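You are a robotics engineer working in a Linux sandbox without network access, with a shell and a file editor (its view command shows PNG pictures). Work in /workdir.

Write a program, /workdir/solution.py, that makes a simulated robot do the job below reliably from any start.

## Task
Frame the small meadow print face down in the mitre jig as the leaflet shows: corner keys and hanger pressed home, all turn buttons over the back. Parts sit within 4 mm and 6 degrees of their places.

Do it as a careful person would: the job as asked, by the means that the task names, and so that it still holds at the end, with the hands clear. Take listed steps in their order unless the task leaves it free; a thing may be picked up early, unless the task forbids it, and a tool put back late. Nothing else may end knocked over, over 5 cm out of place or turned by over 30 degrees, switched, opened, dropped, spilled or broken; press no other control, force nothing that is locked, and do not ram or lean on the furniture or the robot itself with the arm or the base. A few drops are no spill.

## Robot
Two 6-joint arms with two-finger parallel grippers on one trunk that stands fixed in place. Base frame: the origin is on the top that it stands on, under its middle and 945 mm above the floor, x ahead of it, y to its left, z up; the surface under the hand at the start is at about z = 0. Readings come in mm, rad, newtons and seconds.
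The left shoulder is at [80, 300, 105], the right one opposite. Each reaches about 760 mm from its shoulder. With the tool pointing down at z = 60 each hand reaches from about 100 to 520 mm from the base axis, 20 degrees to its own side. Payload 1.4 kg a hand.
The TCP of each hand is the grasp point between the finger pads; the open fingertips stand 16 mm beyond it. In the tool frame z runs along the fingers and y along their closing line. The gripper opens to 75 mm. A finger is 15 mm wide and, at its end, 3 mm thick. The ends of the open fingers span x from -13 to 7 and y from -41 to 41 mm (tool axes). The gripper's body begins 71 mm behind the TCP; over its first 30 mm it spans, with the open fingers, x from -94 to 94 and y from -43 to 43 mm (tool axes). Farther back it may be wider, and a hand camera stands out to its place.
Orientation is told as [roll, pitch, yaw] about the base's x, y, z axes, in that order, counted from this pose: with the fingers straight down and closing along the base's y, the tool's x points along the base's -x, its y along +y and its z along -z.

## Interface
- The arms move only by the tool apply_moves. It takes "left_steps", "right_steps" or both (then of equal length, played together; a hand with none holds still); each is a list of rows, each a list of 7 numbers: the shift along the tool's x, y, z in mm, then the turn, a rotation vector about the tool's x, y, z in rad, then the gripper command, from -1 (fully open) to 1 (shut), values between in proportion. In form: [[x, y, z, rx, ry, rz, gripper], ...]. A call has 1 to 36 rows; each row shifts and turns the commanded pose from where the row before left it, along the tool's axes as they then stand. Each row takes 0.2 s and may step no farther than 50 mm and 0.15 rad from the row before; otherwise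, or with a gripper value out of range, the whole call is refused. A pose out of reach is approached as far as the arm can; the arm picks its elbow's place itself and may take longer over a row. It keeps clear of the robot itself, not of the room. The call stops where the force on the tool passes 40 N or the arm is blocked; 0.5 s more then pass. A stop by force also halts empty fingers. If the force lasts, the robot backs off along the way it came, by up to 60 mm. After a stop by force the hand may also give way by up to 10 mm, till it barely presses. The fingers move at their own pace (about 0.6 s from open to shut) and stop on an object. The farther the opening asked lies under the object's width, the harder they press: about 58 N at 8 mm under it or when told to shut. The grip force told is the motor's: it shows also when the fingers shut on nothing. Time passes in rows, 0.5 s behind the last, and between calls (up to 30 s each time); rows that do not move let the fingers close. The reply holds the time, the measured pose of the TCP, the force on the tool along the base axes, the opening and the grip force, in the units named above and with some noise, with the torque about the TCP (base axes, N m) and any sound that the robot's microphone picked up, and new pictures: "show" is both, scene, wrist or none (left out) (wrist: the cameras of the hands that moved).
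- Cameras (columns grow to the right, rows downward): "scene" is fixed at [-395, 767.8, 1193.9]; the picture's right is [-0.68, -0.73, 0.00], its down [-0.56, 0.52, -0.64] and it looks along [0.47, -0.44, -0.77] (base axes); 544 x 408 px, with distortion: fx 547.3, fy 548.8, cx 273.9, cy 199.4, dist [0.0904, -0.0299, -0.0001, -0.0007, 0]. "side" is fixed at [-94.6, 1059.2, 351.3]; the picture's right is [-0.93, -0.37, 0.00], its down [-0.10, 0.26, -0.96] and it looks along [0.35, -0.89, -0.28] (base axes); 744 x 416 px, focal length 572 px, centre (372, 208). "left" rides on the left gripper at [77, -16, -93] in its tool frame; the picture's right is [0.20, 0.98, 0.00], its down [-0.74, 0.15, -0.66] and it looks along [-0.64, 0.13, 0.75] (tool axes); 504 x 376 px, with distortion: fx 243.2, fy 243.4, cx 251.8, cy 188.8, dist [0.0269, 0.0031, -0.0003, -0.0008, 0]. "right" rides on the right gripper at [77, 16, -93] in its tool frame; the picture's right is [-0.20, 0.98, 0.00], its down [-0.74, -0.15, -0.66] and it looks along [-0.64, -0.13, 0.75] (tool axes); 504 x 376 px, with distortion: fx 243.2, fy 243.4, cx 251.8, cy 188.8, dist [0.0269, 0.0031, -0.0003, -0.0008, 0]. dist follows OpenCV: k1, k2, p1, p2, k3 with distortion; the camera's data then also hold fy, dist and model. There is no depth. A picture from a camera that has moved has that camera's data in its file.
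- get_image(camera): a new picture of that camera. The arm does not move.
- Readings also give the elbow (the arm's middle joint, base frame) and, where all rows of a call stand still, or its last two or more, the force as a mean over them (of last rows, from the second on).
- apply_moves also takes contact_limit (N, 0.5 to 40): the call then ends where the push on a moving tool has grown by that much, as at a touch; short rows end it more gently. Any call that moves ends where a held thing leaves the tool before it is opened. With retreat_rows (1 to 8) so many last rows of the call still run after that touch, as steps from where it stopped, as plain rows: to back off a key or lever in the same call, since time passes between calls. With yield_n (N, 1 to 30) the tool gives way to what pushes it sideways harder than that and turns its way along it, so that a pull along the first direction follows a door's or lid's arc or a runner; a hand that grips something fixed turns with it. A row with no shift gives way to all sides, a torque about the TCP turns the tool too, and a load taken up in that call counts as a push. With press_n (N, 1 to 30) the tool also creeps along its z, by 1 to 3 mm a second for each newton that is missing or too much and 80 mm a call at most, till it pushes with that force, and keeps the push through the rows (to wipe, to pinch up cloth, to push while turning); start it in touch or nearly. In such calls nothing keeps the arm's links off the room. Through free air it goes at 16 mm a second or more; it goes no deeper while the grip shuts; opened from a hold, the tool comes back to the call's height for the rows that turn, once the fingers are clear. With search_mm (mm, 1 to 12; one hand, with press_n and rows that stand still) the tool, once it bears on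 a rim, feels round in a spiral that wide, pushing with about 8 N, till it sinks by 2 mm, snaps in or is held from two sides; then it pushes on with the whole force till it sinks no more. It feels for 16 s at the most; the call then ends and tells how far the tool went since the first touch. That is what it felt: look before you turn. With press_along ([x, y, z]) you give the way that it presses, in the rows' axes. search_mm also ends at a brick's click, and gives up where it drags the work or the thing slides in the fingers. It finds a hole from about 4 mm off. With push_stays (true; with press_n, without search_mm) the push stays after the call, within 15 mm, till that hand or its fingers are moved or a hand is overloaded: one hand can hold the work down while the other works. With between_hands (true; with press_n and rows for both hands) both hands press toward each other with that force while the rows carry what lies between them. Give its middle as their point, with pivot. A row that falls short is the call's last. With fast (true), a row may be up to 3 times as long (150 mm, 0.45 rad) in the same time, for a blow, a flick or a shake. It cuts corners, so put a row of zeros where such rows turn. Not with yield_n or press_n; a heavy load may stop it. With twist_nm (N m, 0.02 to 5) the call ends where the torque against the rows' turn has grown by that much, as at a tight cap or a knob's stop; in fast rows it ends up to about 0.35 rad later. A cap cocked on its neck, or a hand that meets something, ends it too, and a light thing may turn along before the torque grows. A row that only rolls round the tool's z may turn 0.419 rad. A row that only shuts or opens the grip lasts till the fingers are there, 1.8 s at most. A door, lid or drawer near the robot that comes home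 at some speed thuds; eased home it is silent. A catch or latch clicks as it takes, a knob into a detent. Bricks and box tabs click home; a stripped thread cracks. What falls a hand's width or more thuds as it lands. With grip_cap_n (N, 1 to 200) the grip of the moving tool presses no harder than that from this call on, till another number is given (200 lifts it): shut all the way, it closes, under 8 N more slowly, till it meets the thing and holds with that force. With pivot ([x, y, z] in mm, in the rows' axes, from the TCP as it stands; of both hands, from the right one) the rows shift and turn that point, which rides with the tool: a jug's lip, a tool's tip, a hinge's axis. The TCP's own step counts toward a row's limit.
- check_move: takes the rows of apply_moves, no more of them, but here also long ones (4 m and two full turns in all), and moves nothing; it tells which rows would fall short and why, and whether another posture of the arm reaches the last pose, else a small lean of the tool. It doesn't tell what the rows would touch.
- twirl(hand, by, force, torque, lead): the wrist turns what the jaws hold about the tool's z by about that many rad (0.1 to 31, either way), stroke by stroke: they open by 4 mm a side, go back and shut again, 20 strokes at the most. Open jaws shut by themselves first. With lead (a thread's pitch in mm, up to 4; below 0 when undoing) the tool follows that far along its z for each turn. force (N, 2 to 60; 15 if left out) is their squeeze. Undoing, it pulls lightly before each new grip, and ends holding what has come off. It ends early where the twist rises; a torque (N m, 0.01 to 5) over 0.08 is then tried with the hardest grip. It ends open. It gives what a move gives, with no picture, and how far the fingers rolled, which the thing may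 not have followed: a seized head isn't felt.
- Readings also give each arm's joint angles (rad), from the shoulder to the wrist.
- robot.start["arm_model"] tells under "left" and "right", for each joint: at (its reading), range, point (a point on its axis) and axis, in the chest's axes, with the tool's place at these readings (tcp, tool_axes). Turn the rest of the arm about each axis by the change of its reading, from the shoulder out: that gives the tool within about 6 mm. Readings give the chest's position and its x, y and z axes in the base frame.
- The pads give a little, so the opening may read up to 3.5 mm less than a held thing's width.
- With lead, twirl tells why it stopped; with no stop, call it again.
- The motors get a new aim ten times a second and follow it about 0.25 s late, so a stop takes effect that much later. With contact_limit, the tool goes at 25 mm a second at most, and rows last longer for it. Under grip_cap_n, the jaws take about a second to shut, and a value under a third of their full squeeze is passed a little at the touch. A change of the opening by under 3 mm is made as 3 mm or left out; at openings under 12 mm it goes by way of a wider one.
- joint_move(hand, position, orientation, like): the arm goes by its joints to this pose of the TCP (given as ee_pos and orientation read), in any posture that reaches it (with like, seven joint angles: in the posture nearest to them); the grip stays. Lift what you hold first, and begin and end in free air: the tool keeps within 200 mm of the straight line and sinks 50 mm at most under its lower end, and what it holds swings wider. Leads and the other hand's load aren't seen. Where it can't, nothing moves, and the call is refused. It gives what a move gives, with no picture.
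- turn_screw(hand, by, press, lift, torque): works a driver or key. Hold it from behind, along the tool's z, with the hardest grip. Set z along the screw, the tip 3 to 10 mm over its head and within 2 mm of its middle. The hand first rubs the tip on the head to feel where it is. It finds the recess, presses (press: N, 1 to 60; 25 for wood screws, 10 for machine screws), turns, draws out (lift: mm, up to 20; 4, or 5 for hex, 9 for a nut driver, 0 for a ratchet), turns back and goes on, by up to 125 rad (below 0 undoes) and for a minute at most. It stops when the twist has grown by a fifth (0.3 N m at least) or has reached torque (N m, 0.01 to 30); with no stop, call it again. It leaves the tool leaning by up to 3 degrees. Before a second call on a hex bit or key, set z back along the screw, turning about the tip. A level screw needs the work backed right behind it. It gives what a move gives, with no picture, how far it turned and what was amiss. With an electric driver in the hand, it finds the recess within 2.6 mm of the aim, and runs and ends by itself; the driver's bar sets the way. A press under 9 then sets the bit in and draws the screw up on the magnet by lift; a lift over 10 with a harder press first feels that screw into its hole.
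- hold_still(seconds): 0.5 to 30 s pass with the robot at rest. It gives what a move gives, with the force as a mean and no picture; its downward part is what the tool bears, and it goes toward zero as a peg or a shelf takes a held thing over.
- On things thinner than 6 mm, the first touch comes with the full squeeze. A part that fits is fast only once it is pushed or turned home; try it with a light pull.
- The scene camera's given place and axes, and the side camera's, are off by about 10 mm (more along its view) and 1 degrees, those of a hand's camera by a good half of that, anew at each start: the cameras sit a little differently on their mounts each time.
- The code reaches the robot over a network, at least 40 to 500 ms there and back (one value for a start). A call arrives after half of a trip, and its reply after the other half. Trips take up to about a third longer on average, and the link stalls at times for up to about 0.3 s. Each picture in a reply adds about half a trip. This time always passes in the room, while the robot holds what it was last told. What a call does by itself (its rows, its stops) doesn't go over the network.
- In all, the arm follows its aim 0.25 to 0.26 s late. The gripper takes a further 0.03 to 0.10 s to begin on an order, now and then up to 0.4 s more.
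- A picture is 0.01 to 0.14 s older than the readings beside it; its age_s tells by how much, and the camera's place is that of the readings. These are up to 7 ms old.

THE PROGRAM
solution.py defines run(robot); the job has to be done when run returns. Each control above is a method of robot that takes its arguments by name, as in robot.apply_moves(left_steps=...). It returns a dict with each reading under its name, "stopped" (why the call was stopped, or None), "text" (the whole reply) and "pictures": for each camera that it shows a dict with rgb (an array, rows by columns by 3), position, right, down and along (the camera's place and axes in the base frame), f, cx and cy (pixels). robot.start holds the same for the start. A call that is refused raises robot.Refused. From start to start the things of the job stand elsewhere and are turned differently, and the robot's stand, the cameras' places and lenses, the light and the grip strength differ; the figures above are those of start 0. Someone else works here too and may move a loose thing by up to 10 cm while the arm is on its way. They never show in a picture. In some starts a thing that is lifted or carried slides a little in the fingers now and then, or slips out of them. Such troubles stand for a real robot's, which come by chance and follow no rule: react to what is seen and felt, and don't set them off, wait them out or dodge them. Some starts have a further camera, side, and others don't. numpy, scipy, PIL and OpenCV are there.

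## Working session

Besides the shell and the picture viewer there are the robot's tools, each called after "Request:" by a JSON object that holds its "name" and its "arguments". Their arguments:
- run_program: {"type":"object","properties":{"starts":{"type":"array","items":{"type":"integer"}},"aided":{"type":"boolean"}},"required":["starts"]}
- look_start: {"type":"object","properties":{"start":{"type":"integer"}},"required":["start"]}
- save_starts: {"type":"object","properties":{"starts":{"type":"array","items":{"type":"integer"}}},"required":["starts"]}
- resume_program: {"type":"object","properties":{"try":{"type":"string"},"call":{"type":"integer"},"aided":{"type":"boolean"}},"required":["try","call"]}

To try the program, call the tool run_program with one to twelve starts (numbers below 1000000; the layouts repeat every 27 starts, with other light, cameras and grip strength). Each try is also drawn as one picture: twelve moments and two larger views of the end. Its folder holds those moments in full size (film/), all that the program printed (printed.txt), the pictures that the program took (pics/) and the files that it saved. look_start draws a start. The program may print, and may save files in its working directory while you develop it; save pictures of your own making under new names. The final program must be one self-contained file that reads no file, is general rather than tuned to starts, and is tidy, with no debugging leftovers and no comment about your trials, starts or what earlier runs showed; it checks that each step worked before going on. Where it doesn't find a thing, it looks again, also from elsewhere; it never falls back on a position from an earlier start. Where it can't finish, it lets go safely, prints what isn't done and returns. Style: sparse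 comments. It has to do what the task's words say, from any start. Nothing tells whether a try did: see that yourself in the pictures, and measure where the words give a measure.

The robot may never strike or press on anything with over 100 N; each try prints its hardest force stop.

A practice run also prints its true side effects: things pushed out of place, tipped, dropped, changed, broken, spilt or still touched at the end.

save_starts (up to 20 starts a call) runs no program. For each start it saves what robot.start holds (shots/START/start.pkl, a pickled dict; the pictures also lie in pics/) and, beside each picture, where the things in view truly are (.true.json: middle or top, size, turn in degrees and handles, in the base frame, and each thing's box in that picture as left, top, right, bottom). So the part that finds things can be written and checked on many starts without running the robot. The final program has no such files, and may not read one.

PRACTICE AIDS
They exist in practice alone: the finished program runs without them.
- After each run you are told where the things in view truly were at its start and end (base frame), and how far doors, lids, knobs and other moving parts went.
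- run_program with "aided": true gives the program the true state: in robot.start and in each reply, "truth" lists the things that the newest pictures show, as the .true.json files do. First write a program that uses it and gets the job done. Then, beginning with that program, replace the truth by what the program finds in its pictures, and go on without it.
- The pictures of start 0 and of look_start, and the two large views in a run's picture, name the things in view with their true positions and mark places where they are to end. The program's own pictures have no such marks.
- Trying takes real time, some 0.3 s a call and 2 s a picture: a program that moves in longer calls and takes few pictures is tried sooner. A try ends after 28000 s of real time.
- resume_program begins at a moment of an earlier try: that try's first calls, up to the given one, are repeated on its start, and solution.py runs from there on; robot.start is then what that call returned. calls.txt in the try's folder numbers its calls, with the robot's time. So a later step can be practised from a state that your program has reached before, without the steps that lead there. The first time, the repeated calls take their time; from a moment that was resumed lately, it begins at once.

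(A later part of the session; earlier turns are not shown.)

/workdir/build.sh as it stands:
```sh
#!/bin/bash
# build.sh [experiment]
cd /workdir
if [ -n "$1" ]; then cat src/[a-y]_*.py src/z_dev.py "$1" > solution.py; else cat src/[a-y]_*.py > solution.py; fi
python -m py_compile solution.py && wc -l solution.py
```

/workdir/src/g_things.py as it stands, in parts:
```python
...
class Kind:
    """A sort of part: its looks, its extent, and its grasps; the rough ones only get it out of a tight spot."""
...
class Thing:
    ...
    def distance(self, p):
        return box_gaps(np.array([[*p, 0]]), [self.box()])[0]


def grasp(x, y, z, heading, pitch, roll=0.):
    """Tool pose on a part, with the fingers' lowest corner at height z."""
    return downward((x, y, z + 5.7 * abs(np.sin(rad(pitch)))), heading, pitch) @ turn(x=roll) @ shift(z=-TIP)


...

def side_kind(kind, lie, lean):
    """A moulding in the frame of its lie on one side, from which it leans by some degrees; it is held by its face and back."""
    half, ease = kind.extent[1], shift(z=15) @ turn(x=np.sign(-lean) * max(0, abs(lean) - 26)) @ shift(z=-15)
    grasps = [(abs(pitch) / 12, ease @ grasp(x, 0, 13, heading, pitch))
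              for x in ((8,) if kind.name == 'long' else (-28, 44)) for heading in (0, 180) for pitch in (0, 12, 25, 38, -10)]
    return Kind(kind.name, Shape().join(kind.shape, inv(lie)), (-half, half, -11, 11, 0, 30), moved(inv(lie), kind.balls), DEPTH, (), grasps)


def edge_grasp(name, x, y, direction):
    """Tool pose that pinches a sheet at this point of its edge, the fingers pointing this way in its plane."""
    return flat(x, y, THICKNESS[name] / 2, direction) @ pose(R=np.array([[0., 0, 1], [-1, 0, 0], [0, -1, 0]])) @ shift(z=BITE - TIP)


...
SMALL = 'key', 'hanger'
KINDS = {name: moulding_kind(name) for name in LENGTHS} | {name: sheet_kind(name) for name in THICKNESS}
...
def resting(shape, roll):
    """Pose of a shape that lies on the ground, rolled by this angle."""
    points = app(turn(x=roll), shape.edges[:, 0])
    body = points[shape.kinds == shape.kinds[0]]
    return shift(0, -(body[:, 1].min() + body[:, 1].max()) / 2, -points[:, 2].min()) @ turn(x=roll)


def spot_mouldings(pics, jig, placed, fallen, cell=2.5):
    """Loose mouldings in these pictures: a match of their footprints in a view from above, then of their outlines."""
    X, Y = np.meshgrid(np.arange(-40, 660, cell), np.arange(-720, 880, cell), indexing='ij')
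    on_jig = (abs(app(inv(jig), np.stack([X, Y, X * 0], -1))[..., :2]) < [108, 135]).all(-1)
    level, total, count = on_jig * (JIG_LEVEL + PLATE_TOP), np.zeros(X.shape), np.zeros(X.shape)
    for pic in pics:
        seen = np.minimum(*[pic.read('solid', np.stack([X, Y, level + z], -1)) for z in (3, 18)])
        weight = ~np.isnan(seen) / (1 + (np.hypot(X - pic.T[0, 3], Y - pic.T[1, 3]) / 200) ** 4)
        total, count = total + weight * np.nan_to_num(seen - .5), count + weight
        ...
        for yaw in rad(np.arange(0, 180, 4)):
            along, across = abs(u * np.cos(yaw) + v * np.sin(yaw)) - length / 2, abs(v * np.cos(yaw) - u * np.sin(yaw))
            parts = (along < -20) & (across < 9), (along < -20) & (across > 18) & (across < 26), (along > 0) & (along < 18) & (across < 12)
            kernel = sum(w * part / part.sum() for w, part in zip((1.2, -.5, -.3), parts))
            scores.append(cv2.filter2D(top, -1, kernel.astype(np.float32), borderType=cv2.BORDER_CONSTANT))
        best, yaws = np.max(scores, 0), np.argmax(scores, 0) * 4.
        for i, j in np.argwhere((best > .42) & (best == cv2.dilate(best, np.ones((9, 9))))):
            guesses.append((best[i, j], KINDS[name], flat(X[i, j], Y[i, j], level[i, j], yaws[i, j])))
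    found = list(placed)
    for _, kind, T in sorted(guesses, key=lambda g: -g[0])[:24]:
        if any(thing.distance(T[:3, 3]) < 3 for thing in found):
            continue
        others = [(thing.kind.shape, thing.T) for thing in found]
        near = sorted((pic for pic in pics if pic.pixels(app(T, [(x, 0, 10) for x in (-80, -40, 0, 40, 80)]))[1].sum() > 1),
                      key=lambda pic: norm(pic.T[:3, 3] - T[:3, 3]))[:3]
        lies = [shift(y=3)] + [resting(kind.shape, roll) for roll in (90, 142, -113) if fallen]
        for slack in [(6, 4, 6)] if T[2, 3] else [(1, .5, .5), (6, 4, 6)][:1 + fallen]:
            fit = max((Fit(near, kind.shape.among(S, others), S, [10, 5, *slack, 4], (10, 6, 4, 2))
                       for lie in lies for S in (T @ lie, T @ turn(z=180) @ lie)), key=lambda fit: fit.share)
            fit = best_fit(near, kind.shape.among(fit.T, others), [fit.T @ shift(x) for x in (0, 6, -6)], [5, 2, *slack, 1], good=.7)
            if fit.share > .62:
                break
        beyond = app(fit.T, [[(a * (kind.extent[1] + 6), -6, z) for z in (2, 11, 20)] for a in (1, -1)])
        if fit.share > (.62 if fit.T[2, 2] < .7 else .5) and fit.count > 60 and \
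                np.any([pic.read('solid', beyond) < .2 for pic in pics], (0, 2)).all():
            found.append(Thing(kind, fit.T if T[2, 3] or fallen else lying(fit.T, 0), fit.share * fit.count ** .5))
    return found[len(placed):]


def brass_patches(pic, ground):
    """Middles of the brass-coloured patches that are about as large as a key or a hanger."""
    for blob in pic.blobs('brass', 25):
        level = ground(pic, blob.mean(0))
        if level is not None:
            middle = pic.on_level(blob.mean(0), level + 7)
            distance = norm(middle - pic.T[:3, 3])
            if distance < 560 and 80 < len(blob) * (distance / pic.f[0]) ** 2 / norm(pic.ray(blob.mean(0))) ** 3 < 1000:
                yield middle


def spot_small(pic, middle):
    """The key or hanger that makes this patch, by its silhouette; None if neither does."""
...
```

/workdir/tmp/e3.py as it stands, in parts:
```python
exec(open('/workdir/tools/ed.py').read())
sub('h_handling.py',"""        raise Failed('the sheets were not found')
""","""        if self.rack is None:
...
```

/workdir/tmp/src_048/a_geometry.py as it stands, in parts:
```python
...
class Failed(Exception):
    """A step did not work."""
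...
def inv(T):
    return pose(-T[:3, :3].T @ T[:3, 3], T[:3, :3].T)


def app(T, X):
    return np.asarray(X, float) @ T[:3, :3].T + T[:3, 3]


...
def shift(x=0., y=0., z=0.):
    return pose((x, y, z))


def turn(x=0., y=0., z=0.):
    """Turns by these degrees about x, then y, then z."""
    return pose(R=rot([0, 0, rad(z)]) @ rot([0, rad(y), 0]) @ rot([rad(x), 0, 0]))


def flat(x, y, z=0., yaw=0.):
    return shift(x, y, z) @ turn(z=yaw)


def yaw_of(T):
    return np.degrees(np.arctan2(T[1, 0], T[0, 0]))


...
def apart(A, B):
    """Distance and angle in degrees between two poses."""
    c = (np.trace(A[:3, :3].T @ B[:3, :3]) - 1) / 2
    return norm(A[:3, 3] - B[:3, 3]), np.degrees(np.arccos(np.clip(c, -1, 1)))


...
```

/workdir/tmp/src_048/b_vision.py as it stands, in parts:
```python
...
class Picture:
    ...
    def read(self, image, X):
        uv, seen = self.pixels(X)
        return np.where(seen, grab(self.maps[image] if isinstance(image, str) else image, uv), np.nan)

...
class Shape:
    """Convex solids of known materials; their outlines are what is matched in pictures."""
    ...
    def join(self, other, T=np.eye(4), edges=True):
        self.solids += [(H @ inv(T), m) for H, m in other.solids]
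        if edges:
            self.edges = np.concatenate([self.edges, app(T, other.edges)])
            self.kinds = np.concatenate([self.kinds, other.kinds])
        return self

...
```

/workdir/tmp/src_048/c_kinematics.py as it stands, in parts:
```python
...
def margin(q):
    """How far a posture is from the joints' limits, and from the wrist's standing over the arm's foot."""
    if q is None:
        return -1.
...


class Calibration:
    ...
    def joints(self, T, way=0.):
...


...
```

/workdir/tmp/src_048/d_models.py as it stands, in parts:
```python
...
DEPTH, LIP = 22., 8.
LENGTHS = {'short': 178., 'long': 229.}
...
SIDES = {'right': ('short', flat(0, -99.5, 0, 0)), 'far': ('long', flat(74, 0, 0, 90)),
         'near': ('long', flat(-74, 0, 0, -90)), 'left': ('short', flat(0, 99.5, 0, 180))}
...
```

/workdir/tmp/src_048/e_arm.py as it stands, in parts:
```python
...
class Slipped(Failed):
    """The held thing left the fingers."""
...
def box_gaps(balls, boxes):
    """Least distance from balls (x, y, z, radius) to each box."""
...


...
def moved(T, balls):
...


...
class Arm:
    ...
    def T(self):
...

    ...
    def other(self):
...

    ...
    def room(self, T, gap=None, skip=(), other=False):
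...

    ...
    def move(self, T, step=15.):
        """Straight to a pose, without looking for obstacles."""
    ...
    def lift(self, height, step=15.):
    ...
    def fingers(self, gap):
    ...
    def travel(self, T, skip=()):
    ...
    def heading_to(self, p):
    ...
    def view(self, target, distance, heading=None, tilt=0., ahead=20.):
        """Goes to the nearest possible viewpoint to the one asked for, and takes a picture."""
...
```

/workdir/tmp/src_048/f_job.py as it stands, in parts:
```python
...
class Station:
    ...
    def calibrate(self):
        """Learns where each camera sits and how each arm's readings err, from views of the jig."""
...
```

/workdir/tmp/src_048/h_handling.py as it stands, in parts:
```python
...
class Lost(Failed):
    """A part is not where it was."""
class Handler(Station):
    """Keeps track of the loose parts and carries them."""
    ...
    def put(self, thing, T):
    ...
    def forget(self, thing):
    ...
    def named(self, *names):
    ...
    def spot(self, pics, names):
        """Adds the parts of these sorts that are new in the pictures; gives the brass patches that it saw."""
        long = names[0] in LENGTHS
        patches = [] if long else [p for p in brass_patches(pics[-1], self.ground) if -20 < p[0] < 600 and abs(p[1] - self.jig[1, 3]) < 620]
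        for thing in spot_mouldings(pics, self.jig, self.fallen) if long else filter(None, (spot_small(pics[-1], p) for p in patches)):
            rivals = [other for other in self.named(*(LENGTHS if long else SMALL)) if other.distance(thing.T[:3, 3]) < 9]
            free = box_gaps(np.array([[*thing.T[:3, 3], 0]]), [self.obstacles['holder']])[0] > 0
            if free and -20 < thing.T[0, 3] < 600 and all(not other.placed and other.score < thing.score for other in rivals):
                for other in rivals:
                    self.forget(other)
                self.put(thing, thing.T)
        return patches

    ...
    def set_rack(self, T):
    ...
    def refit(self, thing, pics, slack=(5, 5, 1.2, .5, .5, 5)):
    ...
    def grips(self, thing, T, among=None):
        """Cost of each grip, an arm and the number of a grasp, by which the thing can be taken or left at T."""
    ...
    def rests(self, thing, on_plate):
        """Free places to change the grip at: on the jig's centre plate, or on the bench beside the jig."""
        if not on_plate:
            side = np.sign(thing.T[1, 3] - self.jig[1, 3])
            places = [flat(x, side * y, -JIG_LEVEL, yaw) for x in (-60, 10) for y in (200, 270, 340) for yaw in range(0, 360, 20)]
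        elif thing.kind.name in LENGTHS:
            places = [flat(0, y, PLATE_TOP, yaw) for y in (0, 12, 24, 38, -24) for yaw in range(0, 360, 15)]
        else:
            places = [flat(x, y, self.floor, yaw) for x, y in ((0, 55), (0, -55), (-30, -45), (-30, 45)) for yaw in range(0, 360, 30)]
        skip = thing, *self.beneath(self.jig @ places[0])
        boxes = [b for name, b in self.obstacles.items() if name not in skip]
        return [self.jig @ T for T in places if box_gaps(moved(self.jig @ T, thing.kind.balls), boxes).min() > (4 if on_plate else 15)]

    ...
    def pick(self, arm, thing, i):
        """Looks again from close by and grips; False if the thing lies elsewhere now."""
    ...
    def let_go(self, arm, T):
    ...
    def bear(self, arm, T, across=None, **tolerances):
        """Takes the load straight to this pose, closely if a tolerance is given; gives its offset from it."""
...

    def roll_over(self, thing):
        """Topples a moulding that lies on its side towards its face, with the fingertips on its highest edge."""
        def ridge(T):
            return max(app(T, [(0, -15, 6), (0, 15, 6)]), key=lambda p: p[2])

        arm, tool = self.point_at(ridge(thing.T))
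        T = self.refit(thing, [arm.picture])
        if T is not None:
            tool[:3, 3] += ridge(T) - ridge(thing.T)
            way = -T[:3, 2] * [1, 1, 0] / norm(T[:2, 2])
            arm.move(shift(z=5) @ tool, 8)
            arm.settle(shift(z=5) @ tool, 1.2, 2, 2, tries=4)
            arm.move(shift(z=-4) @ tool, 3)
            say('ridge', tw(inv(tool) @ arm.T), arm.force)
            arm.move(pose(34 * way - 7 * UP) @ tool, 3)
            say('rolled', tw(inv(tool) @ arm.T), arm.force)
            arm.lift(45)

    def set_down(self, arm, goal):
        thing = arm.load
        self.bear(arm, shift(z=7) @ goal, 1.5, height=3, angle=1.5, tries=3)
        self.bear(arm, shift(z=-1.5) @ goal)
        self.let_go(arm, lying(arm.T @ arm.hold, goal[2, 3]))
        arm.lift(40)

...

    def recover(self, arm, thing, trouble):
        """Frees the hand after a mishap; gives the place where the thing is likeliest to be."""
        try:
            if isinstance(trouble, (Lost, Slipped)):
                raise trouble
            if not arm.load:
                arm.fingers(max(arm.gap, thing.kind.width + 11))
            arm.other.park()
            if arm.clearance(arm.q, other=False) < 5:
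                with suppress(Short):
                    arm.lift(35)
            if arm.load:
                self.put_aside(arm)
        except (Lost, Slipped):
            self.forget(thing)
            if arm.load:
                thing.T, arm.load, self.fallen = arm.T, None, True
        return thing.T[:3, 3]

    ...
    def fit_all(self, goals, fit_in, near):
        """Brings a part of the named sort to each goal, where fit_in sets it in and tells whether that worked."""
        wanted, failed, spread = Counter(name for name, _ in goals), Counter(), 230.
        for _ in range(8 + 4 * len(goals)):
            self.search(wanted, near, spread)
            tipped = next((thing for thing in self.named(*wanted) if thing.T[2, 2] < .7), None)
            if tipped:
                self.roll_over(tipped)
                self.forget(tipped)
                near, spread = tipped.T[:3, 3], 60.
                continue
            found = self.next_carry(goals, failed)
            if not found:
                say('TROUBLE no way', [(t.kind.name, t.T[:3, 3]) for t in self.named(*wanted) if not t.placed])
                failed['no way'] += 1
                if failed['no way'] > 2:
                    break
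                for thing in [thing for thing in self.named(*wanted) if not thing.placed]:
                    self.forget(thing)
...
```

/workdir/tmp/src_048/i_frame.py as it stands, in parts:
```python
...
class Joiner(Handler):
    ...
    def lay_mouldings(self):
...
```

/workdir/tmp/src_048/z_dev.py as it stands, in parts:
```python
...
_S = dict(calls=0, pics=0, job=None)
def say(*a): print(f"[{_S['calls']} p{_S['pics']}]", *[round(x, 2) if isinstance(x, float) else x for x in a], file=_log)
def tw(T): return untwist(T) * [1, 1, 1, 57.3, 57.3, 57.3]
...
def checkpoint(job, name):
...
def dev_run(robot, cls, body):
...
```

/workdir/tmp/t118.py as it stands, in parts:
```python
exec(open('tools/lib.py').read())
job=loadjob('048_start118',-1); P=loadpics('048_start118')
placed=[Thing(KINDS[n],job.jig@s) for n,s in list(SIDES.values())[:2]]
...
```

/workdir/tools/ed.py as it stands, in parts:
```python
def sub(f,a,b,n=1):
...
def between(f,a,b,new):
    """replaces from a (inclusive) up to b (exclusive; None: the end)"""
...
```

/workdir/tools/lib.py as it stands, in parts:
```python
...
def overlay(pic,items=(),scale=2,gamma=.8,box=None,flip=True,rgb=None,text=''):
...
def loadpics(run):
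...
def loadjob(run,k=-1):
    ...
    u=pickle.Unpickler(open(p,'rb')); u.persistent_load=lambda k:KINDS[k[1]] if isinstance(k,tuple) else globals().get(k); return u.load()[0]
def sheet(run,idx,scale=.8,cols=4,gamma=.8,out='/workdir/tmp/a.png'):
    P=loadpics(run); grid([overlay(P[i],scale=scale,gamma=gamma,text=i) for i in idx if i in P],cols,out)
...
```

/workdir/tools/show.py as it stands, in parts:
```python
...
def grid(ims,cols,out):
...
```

```bash
cd /workdir && cat > tmp/t118b.py <<'E'
exec(open('tools/lib.py').read())
import inspect
src=open('src/g_things.py').read()
i=src.index('def spot_mouldings'); j=src.index('def brass_patches')
s=src[i:j].replace("    found = list(placed)\n","    found = list(placed); TOPS.append(top.copy())\n").replace("        beyond = app(","        R=fit.T[:3,:3]; print('      g',round(_,2),kind.name,T[:3,3],round(yaw_of(T)),'->',round(fit.share,2),fit.count,app(fit.T,(0,0,11)),round(yaw_of(fit.T)),round(np.degrees(np.arctan2(R[2,1],R[2,2]))))\n        beyond = app(")
TOPS=[]
exec(s)
job=loadjob('048_start118',-1); P=loadpics('048_start118')
placed=[Thing(KINDS[n],job.jig@s) for n,s in list(SIDES.values())[:2]]
sets=([33],[33,34],[36],[41],[48],[50],[55],[58])
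for idx in sets:
    pics=[P[i] for i in idx]; print(idx)
    f=spot_mouldings(pics,job.jig,placed,True)
ims=[cv2.resize(cv2.cvtColor(np.clip((t[80:200,270:420]+.5)*255,0,255).astype(np.uint8)[::-1,::-1],cv2.COLOR_GRAY2BGR),None,fx=2.6,fy=2.6) for t in TOPS]
grid(ims+[cv2.resize(overlay(P[i[-1]],scale=1,text=i),ims[0].shape[1::-1]) for i in sets],4,'tmp/a.png')
E
rm -f tmp/a.png; python tmp/t118b.py
```

```text
[33]
      g 0.66 short [350.  162.5  17.1] 60 -> 0.3 25 [342.34 151.8   34.78] 66 4
      g 0.63 short [340.   85.   17.1] 136 -> 0.17 11 [344.92  96.16  27.8 ] -43 -6
      g 0.62 long [335.  125.   17.1] 76 -> 0.84 68 [325.76 135.49  45.82] 75 143
      g 0.61 long [340.  147.5  17.1] 76 -> 0.89 87 [339.47 144.62  33.89] 78 88
      g 0.6 short [325.   87.5  17.1] 80 -> 0.76 50 [321.3   80.46  34.36] 75 142
      g 0.58 short [322.5 107.5  17.1] 164 -> 0.09 7 [316.02 115.13  33.08] 161 142
      g 0.47 short [512.5 -67.5   0. ] 128 -> 0.29 20 [517.88 -80.41  10.56] 133 6
[33, 34]
      g 0.63 long [340.  147.5  17.1] 76 -> 0.89 178 [339.76 144.79  33.28] 77 87
      g 0.63 short [350.  160.   17.1] 60 -> 0.24 40 [341.3  154.92  37.47] 64 5
      g 0.62 short [ 475.  -157.5    0. ] 0 -> 0.53 47 [ 475.51 -161.05    7.94] 174 -117
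      g 0.61 long [340.  125.   17.1] 72 -> 0.79 150 [335.52 138.9   37.13] 78 87
      g 0.58 short [325.   85.   17.1] 80 -> 0.72 89 [327.96  78.53  26.19] 76 140
      g 0.56 short [325.  107.5  17.1] 168 -> 0.13 24 [320.41 102.74  30.93] -177 91
      g 0.53 short [332.5 122.5  17.1] 12 -> 0.11 14 [341.35 128.22  26.97] 17 87
      g 0.48 long [ 500.  -157.5    0. ] 0 -> 0.47 51 [ 506.27 -157.56   10.8 ] 3 145
      g 0.45 short [512.5 -62.5   0. ] 128 -> 0.14 18 [517.46 -68.27  12.24] -54 -113
[36]
      g 0.73 short [322.5 112.5  17.1] 80 -> 0.88 112 [320.87 107.82  37.44] 80 89
      g 0.61 long [327.5 132.5  17.1] 80 -> 0.82 109 [328.07 147.14  39.53] 80 89
      g 0.6 long [322.5 110.   17.1] 80 -> 0.57 96 [325.55 121.42  31.25] 79 -114
      g 0.49 long [505.    2.5   0. ] 92 -> 0.27 35 [509.39 -15.08  12.48] 99 90
      g 0.47 short [495.  -57.5   0. ] 120 -> 0.11 10 [500.92 -63.32  17.6 ] 121 143
[41]
      g 0.7 short [320.   70.   17.1] 96 -> 0.66 42 [319.21  72.92  30.62] 79 91
      g 0.64 long [335.  150.   17.1] 76 -> 0.93 115 [330.7  146.32  35.58] 81 88
      g 0.64 long [327.5 115.   17.1] 84 -> 0.85 72 [328.   120.05  30.96] 80 144
      g 0.62 short [345.  180.   17.1] 88 -> 0.68 67 [339.75 175.3   28.61] 77 144
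      g 0.59 short [347.5 130.   17.1] 56 -> 0.31 25 [345.47 139.94  26.07] 64 -106
      g 0.59 short [347.5 152.5  17.1] 56 -> 0.29 25 [340.39 152.75  30.64] -111 -108
      g 0.42 long [347.5 200.   17.1] 88 -> 0.53 56 [349.89 211.23  27.73] -100 -113
[48]
      g 0.73 long [330.  152.5  17.1] 76 -> 0.82 130 [328.14 146.42  35.42] 78 89
      g 0.71 short [320.  105.   17.1] 80 -> 0.66 92 [319.42 101.7   28.29] -103 -87
      g 0.7 long [325.  127.5  17.1] 76 -> 0.71 105 [329.32 146.58  32.64] 77 86
      g 0.68 short [335.  177.5  17.1] 76 -> 0.84 73 [340.56 192.64  29.38] 76 80
      g 0.64 short [330.  147.5  17.1] 72 -> 0.81 166 [331.96 151.96  31.15] 77 -103
[50]
      g 0.71 long [330.  147.5  17.1] 76 -> 0.89 119 [328.25 147.03  33.23] 78 91
      g 0.68 long [325.  115.   17.1] 76 -> 0.64 86 [323.74 114.41  24.31] 76 -109
      g 0.67 short [317.5  90.   17.1] 80 -> 0.78 86 [319.34 107.72  36.05] 78 88
      g 0.67 short [320.  105.   17.1] 80 -> 0.78 86 [319.33 107.76  35.99] 78 88
      g 0.66 short [335.  172.5  17.1] 76 -> 0.66 60 [337.79 186.23  31.28] 78 82
[55]
      g 0.85 short [367.5 500.    0. ] 4 -> 0.89 74 [366.83 502.82  10.26] 2 0
      g 0.78 short [340.  190.   17.1] 76 -> 0.65 74 [338.47 186.18  31.12] 74 86
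      g 0.78 short [337.5 177.5  17.1] 76 -> 0.65 75 [338.23 186.11  31.79] 74 86
      g 0.64 long [335.  167.5  17.1] 76 -> 0.63 88 [330.39 149.49  30.06] 78 -116
[58]
      g 0.71 long [330.  150.   17.1] 76 -> 0.94 117 [327.04 147.27  36.33] 78 88
      g 0.65 short [340.  175.   17.1] 84 -> 0.72 53 [333.62 170.    35.04] 76 135
      g 0.63 short [345.  155.   17.1] 52 -> 0.31 16 [344.97 161.8   33.82] -126 141
      g 0.58 short [320.  110.   17.1] 80 -> 0.84 82 [322.07 113.64  31.66] 80 144
```

View /workdir/tmp/a.png

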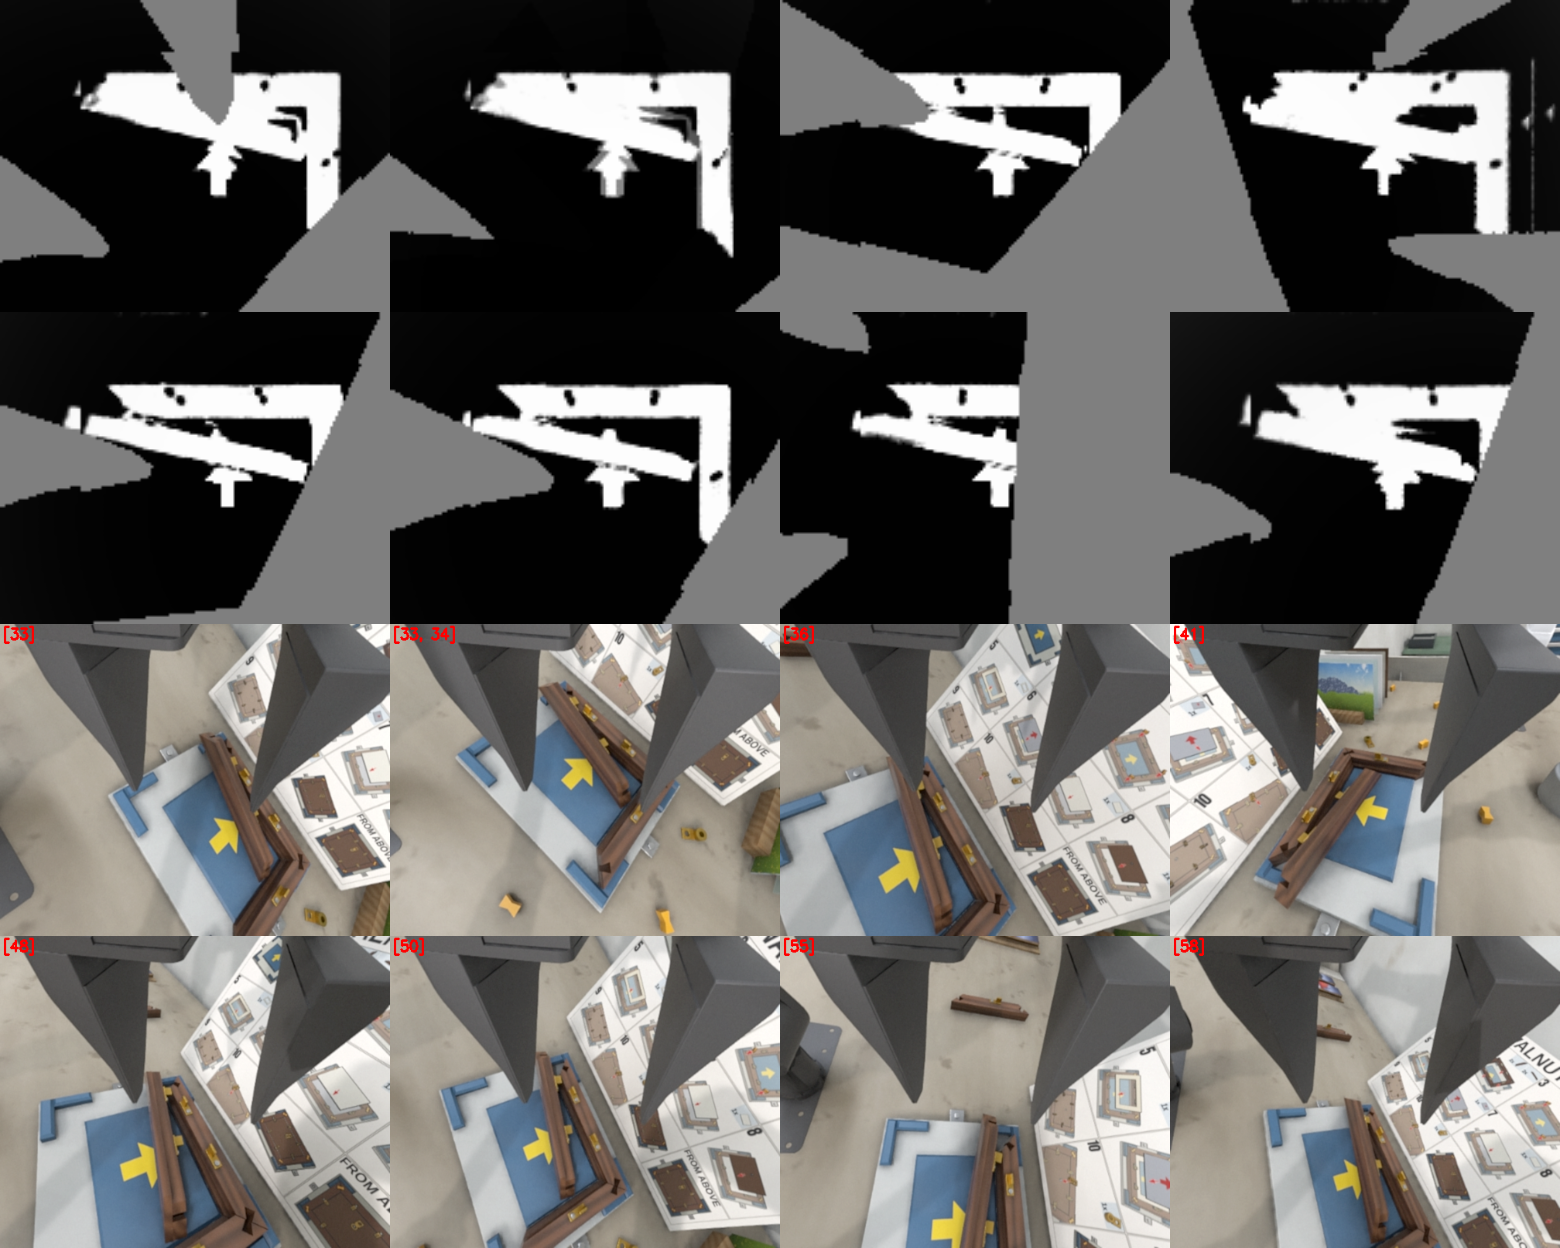

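```bash
cd /workdir && python - <<'E'
exec(open('tools/ed.py').read())
between('g_things.py','''        if fit.share > (.62 if fit.T''','''            found.append(Thing(kind, fit.T if''','''        ends = np.any([pic.read('solid', beyond) < .2 for pic in pics], (0, 2)) | [any(t.distance(p) < 4 for t in placed) for p in beyond[:, 0]]
        if fit.share > (.62 if fit.T[2, 2] < .7 else .5) and fit.count > 60 and ends.all():
''')
sub('h_handling.py','''        for thing in spot_mouldings(pics, self.jig, self.fallen) if long else filter(None, (spot_small(pics[-1], p) for p in patches)):
            rivals = [other for other in self.named(*(LENGTHS if long else SMALL)) if other.distance(thing.T[:3, 3]) < 9]
            free = box_gaps(np.array([[*thing.T[:3, 3], 0]]), [self.obstacles['holder']])[0] > 0
''','''        placed = [thing for thing in self.named(*LENGTHS) if thing.placed]
        for thing in spot_mouldings(pics, self.jig, placed, self.fallen) if long else filter(None, (spot_small(pics[-1], p) for p in patches)):
            rivals = [other for other in self.named(*(LENGTHS if long else SMALL)) if other.distance(thing.middle) < 7]
            free = box_gaps(np.array([[*thing.middle, 0]]), [self.obstacles['holder']])[0] > 0
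''')
between('h_handling.py','''    def roll_over(self, thing):''','''    def set_down(self, arm, goal):''','')
sub('h_handling.py','''    def recover(self, arm, thing, trouble):''','''    def tipping(self, thing, lie, failed):
        """A grip on a moulding that lies on its side, and a free place at which that hand can lean it on to its face."""
        side, places = np.sign(lie[2, 1]), self.rests(thing, False) + self.rests(thing, True)
        costs = self.grips(thing, thing.T)
        for lean, (arm, i) in itertools.product((28, 36), sorted(costs, key=lambda grip: costs[grip] + 6 * failed[grip])):
            for T in sorted(places, key=lambda T: sum(apart(T, thing.T))):
                end = T @ shift(0, 15 * side, 4) @ turn(x=-lean * side) @ shift(y=-15 * side) @ lie
                tool = end @ thing.kind.held[i]
                poses = tool, tool @ shift(z=-40), shift(z=45) @ tool
                if min(margin(arm.joints(P)) for P in poses) > .06 and arm.room(shift(z=7) @ tool, DEPTH + 11, ('low', thing)) > 2:
                    return arm, i, end
        raise Failed('a moulding that lies on its side is out of reach')

    def turn_over(self, thing, failed):
        """Takes a moulding that lies on its side by its face and back, and lays it on its face; gives where it went."""
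        arm = min(self.arms, key=lambda arm: abs(thing.T[1, 3] - 300 * arm.side))
        try:
            pics = [arm.view(thing.middle, 230, arm.heading_to(thing.middle) + aside, 10) for aside in (-40, 40)]
            T = self.refit(thing, pics, (5, 5, 5, 8, 5, 4))
            if T is None:
                raise Lost('the moulding is gone')
            side = np.sign(T[2, 1])
            lie = shift(0, -15 * side, DEPTH / 2) @ turn(x=-90 * side)
            thing.kind = side_kind(thing.kind, lie, side * np.degrees(np.arcsin(-T[2, 2])))
            self.put(thing, T @ lie)
            arm, i, end = self.tipping(thing, lie, failed)
            say('tipping', thing.T[:3, 3], tw(T)[3:], arm.name, i, end[:3, 3], yaw_of(end))
            failed[arm, i] += 1
            if self.pick(arm, thing, i):
                arm.hold = inv(thing.kind.held[i])
                arm.travel(shift(z=45) @ end @ inv(arm.hold))
                self.bear(arm, shift(z=8) @ end, 2, height=2, angle=2, tries=3)
                self.bear(arm, end)
                self.let_go(arm, end)
                arm.move(arm.T @ shift(z=-40), 5)
        except Failed as trouble:
            say('TROUBLE', trouble)
            self.recover(arm, thing, trouble)
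        if thing in self.things:
            self.forget(thing)
        return thing.T[:3, 3]

    def recover(self, arm, thing, trouble):''')
sub('h_handling.py','''                self.roll_over(tipped)
                self.forget(tipped)
                near, spread = tipped.T[:3, 3], 60.
''','''                near, spread = self.turn_over(tipped, failed), 60.
''')
E
python tmp/t118.py; grep -n "point_at" src/*.py
```

```text
[33] 4.3
    long [339.47 144.62  33.89] yaw 77.8 roll 88.1 pitch 1.9 8.3
[33, 34] 6.9
    long [339.76 144.79  33.28] yaw 77.3 roll 86.5 pitch 1.2 11.8
[35] 7.0
    long [338.5  145.24  34.57] yaw 77.4 roll 88.9 pitch 1.0 11.9
[36] 4.8
    short [320.87 107.82  37.44] yaw 79.9 roll 88.9 pitch 4.9 9.3
[36, 37] 8.7
[39] 6.3
    long [329.65 148.5   34.69] yaw 78.4 roll 88.9 pitch -0.0 8.4
[41] 3.2
    long [330.7  146.32  35.58] yaw 80.7 roll 87.7 pitch 3.1 9.9
[41, 42] 7.8
    long [329.15 146.72  37.26] yaw 80.3 roll 90.2 pitch 3.2 11.3
    short [ 451.14 -162.67    8.42] yaw 154.3 roll -112.4 pitch 15.6 5.1
[41, 42, 44] 7.6
    long [328.8  147.23  38.58] yaw 80.9 roll 88.5 pitch 3.5 13.0
[46] 2.3
    long [327.22 147.42  35.02] yaw 77.1 roll 88.0 pitch 0.4 10.7
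[48] 2.6
    long [328.14 146.42  35.42] yaw 78.1 roll 88.5 pitch 0.7 9.4
    long [327.95 146.34  36.59] yaw 77.9 roll 87.9 pitch 0.0 7.9
[50] 1.4
    long [328.25 147.03  33.23] yaw 78.2 roll 90.5 pitch 1.1 9.8
[53] 3.0
    long [328.35 145.62  36.43] yaw 78.5 roll 90.2 pitch 0.3 7.6
    short [367.05 503.08   9.77] yaw 2.6 roll 0.0 pitch -0.1 7.9
[55] 2.6
    short [366.83 502.82  10.26] yaw 2.0 roll 0.1 pitch -0.2 7.7
[58] 2.8
    long [327.04 147.27  36.33] yaw 78.0 roll 88.0 pitch -0.2 10.2
[58, 59, 60] 8.6
    long [327.49 147.25  35.57] yaw 78.0 roll 88.2 pitch -0.2 13.3
    short [366.46 503.7   10.61] yaw 2.0 roll -0.0 pitch -0.0 7.8
src/h_handling.py:304:    def point_at(self, at):
src/i_frame.py:72:                    arm = self.point_at(top)[0]
src/j_sheets.py:194:        arm, tool = self.point_at(app(self.jig, (0, 76, DEPTH + THICKNESS[name])))
src/k_finish.py:84:            arm = self.point_at(top)[0]
```

```bash
cd /workdir && python - <<'E'
exec(open('tools/ed.py').read())
between('g_things.py','def side_kind(kind, lie, lean):','def edge_grasp(name','''def side_kind(kind, lie):
    """A moulding in the frame of its lie on one side, where it is held by its face and back, beside the buttons."""
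    half = kind.extent[1]
    grasps = [(abs(pitch) / 12, grasp(x, 0, 13, heading, pitch))
              for x in ((8,) if kind.name == 'long' else (-28, 44)) for heading in (0, 180) for pitch in (0, 12, 25, 38, -10)]
    return Kind(kind.name, Shape().join(kind.shape, inv(lie)), (-half, half, -11, 11, 0, 30), moved(inv(lie), kind.balls), DEPTH, (), grasps)


''')
between('h_handling.py','    def tipping(self, thing, lie, failed):','    def recover(self, arm','''    def tipping(self, thing, side, failed):
        """A grip on a moulding that lies on its side, and its pose at a free place where that hand leans it towards its face."""
        costs, places = self.grips(thing, thing.T), self.rests(thing, False) + self.rests(thing, True)
        for lean, (arm, i) in itertools.product((62, 54), sorted(costs, key=lambda grip: costs[grip] + 6 * failed['side', grip])):
            for T in sorted(places, key=lambda T: sum(apart(T, thing.T))):
                end = T @ shift(0, -15 * side, 4) @ turn(x=-lean * side) @ shift(y=-DEPTH / 2 * side)
                tool = end @ thing.kind.grasps[i][1]
                if min(margin(arm.joints(P)) for P in (tool, tool @ shift(z=-40), shift(z=45) @ tool)) > .06 and \\
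                        arm.room(shift(z=7) @ tool, DEPTH + 11, ('low', thing)) > 2:
                    failed['side', (arm, i)] += 1
                    return arm, i, end
        raise Failed('a moulding that lies on its side is out of reach')

    def turn_over(self, thing, failed):
        """Takes a moulding that lies on its side by its face and back, and lays it on its face; gives where it went."""
        arm = min(self.arms, key=lambda arm: abs(thing.T[1, 3] - 300 * arm.side))
        try:
            pics = [arm.view(thing.middle, 230, arm.heading_to(thing.middle) + aside, 10) for aside in (-40, 40)]
            T = self.refit(thing, pics, (5, 5, 5, 8, 5, 4))
            if T is None:
                raise Lost('the moulding is gone')
            side = np.sign(T[2, 1])
            excess = max(0, np.degrees(np.arcsin(-T[2, 2])) - 26)  # the closing fingers turn it by this much
            lie = shift(z=DEPTH / 2) @ turn(x=-(90 + excess) * side) @ shift(z=-15)
            thing.kind = side_kind(thing.kind, lie)
            self.put(thing, T @ lie)
            arm, i, end = self.tipping(thing, side, failed)
            say('tipping', thing.T[:3, 3], tw(T)[3:], arm.name, i, end[:3, 3], yaw_of(end))
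            if self.pick(arm, thing, i):
                arm.travel(shift(z=45) @ end @ inv(arm.hold))
                self.bear(arm, shift(z=8) @ end, 2, height=2, angle=2, tries=3)
                self.bear(arm, end)
                self.let_go(arm, end)
                arm.move(arm.T @ shift(z=-40), 5)
                arm.lift(40)
        except Failed as trouble:
            say('TROUBLE', trouble)
            self.recover(arm, thing, trouble)
        if thing in self.things:
            self.forget(thing)
        return thing.T[:3, 3]

''')
sub('h_handling.py','''            side = np.sign(thing.T[1, 3] - self.jig[1, 3])
''','''            side = np.sign(thing.T[1, 3] - self.jig[1, 3] + 150 * (thing.kind.name in LENGTHS))
''')
E
cat > tmp/t_tip.py <<'E'
exec(open('tools/lib.py').read())
job=loadjob('048_start118',-1); job.set_rack(flat(448,-215,0,0))
for n,s in list(SIDES.values())[:2]:
    t=Thing(KINDS[n],None); job.put(t,job.jig@s); t.placed=True
rng=np.random.default_rng(0)
for name,(x,y,z,yaw) in [('long',(329,147,17.1,78)),('long',(329,147,17.1,-102)),('short',(290,120,17.1,20)),('long',(400,450,0,0)),('short',(450,600,0,60)),('long',(300,380,0,120))]:
  for roll in 90,142,-113:
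    thing=Thing(KINDS[name],None); T=flat(x,y,z,yaw)@resting(thing.kind.shape,roll)
    side=np.sign(T[2,1]); excess=max(0,np.degrees(np.arcsin(-T[2,2]))-26)
    lie=shift(z=DEPTH/2)@turn(x=-(90+excess)*side)@shift(z=-15)
    thing.kind=side_kind(thing.kind,lie); job.put(thing,T@lie); t0=time.time()
    F=thing.T
    try:
        arm,i,end=job.tipping(thing,side,Counter())
        true=end@inv(shift(z=DEPTH/2)@turn(x=-90*side)@shift(z=-15))
        print(name,x,y,roll,'F',F[:3,3],'tilt',round(np.degrees(np.arctan2(F[2,1],F[2,2]))),arm.name,i,end[:3,3],round(yaw_of(end)),'roll',round(np.degrees(np.arctan2(true[2,1],true[2,2]))),app(true,[(0,-15,0),(0,15,0)])[:,2],round(time.time()-t0,1))
    except Failed as e: print(name,x,y,roll,e,len(job.grips(thing,thing.T)))
    job.forget(thing)
E
python tmp/t_tip.py
```

```text
long 329 147 90 F [329.  147.   17.1] tilt 0 left 5 [320.04 153.33  30.81] 90 roll 28 [21.1  35.18] 0.1
long 329 147 142 F [324.88 147.88  21.52] tilt 26 right 3 [322.07 400.78  13.71] 140 roll 28 [ 4.   18.08] 0.1
long 329 147 -113 F [334.73 145.78  15.93] tilt -23 left 5 [316.33 296.37  13.71] -160 roll -28 [18.08  4.  ] 0.1
long 329 147 90 F [329.  147.   17.1] tilt 0 left 0 [316.33 296.37  13.71] 20 roll 28 [ 4.   18.08] 0.1
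long 329 147 142 F [333.12 146.12  21.52] tilt 26 left 0 [316.33 296.37  13.71] 20 roll 28 [ 4.   18.08] 0.1
long 329 147 -113 F [323.27 148.22  15.93] tilt -23 right 8 [252.07 400.57  13.71] -40 roll -28 [18.08  4.  ] 0.1
short 290 120 90 F [290.  120.   17.1] tilt 0 left 0 [316.33 296.37  13.71] 20 roll 28 [ 4.   18.08] 0.1
short 290 120 142 F [288.56 123.96  21.52] tilt 26 right 0 [320.12 127.33  30.81] 90 roll 28 [21.1  35.18] 0.1
short 290 120 -113 F [292.   114.49  15.93] tilt -23 left 0 [317.42 125.4   30.81] -60 roll -28 [35.18 21.1 ] 0.1
long 400 450 90 F [400. 450.   0.] tilt 0 left 0 [326.44 445.27  13.71] 60 roll 28 [ 4.   18.08] 0.0
long 400 450 142 F [400.   454.21   4.42] tilt 26 left 0 [326.44 445.27  13.71] 60 roll 28 [ 4.   18.08] 0.0
long 400 450 -113 F [400.   444.14  -1.17] tilt -23 left 1 [308.88 475.46  13.71] 0 roll -28 [18.08  4.  ] 0.0
short 450 600 90 F [450. 600.   0.] tilt 0 left 1 [326.44 445.27  13.71] 60 roll 28 [ 4.   18.08] 0.0
short 450 600 142 F [446.35 602.11   4.42] tilt 26 left 2 [326.44 445.27  13.71] 60 roll 28 [ 4.   18.08] 0.0
short 450 600 -113 F [455.08 597.07  -1.17] tilt -23 left 0 [308.88 475.46  13.71] 0 roll -28 [18.08  4.  ] 0.1
long 300 380 90 F [300. 380.   0.] tilt 0 left 0 [329.03 381.85  13.71] 80 roll 28 [ 4.   18.08] 0.0
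long 300 380 142 a moulding that lies on its side is out of reach 0
long 300 380 -113 F [305.08 382.93  -1.17] tilt -23 left 0 [309.1  405.46  13.71] 0 roll -28 [18.08  4.  ] 0.1
```

```bash
cd /workdir && cat > dev/x49.py <<'E'
_pick = Handler.pick
_drops = Counter()
def _dropping(self, arm, thing, i):
    ok = _pick(self, arm, thing, i)
    n = sum(t.placed for t in self.things)
    if ok and thing.kind.exact and thing.kind.name in LENGTHS and _drops[n] < 1 and _S['rng'].random() < .75:
        _drops[n] += 1
        a = _S['rng'].choice([-45, -30, 0, 30, 45])
        with suppress(Failed): arm.move(arm.T @ turn(x=a))
        say('DROP', thing.kind.name, a, arm.T[:3, 3]); arm.fingers(60)
        raise Slipped('dropped')
    return ok
Handler.pick = _dropping
def body(job):
    _S['most'] = 150; _S['rng'] = np.random.default_rng(int(abs(job.reply['left_ee_pos'][0]) * 10))
    job.calibrate(); checkpoint(job, 'cal')
    job.lay_mouldings()
    print('laid')
def run(robot): dev_run(robot, Framer, body)
E
./build.sh dev/x49.py
```

```text
2315 solution.py
```

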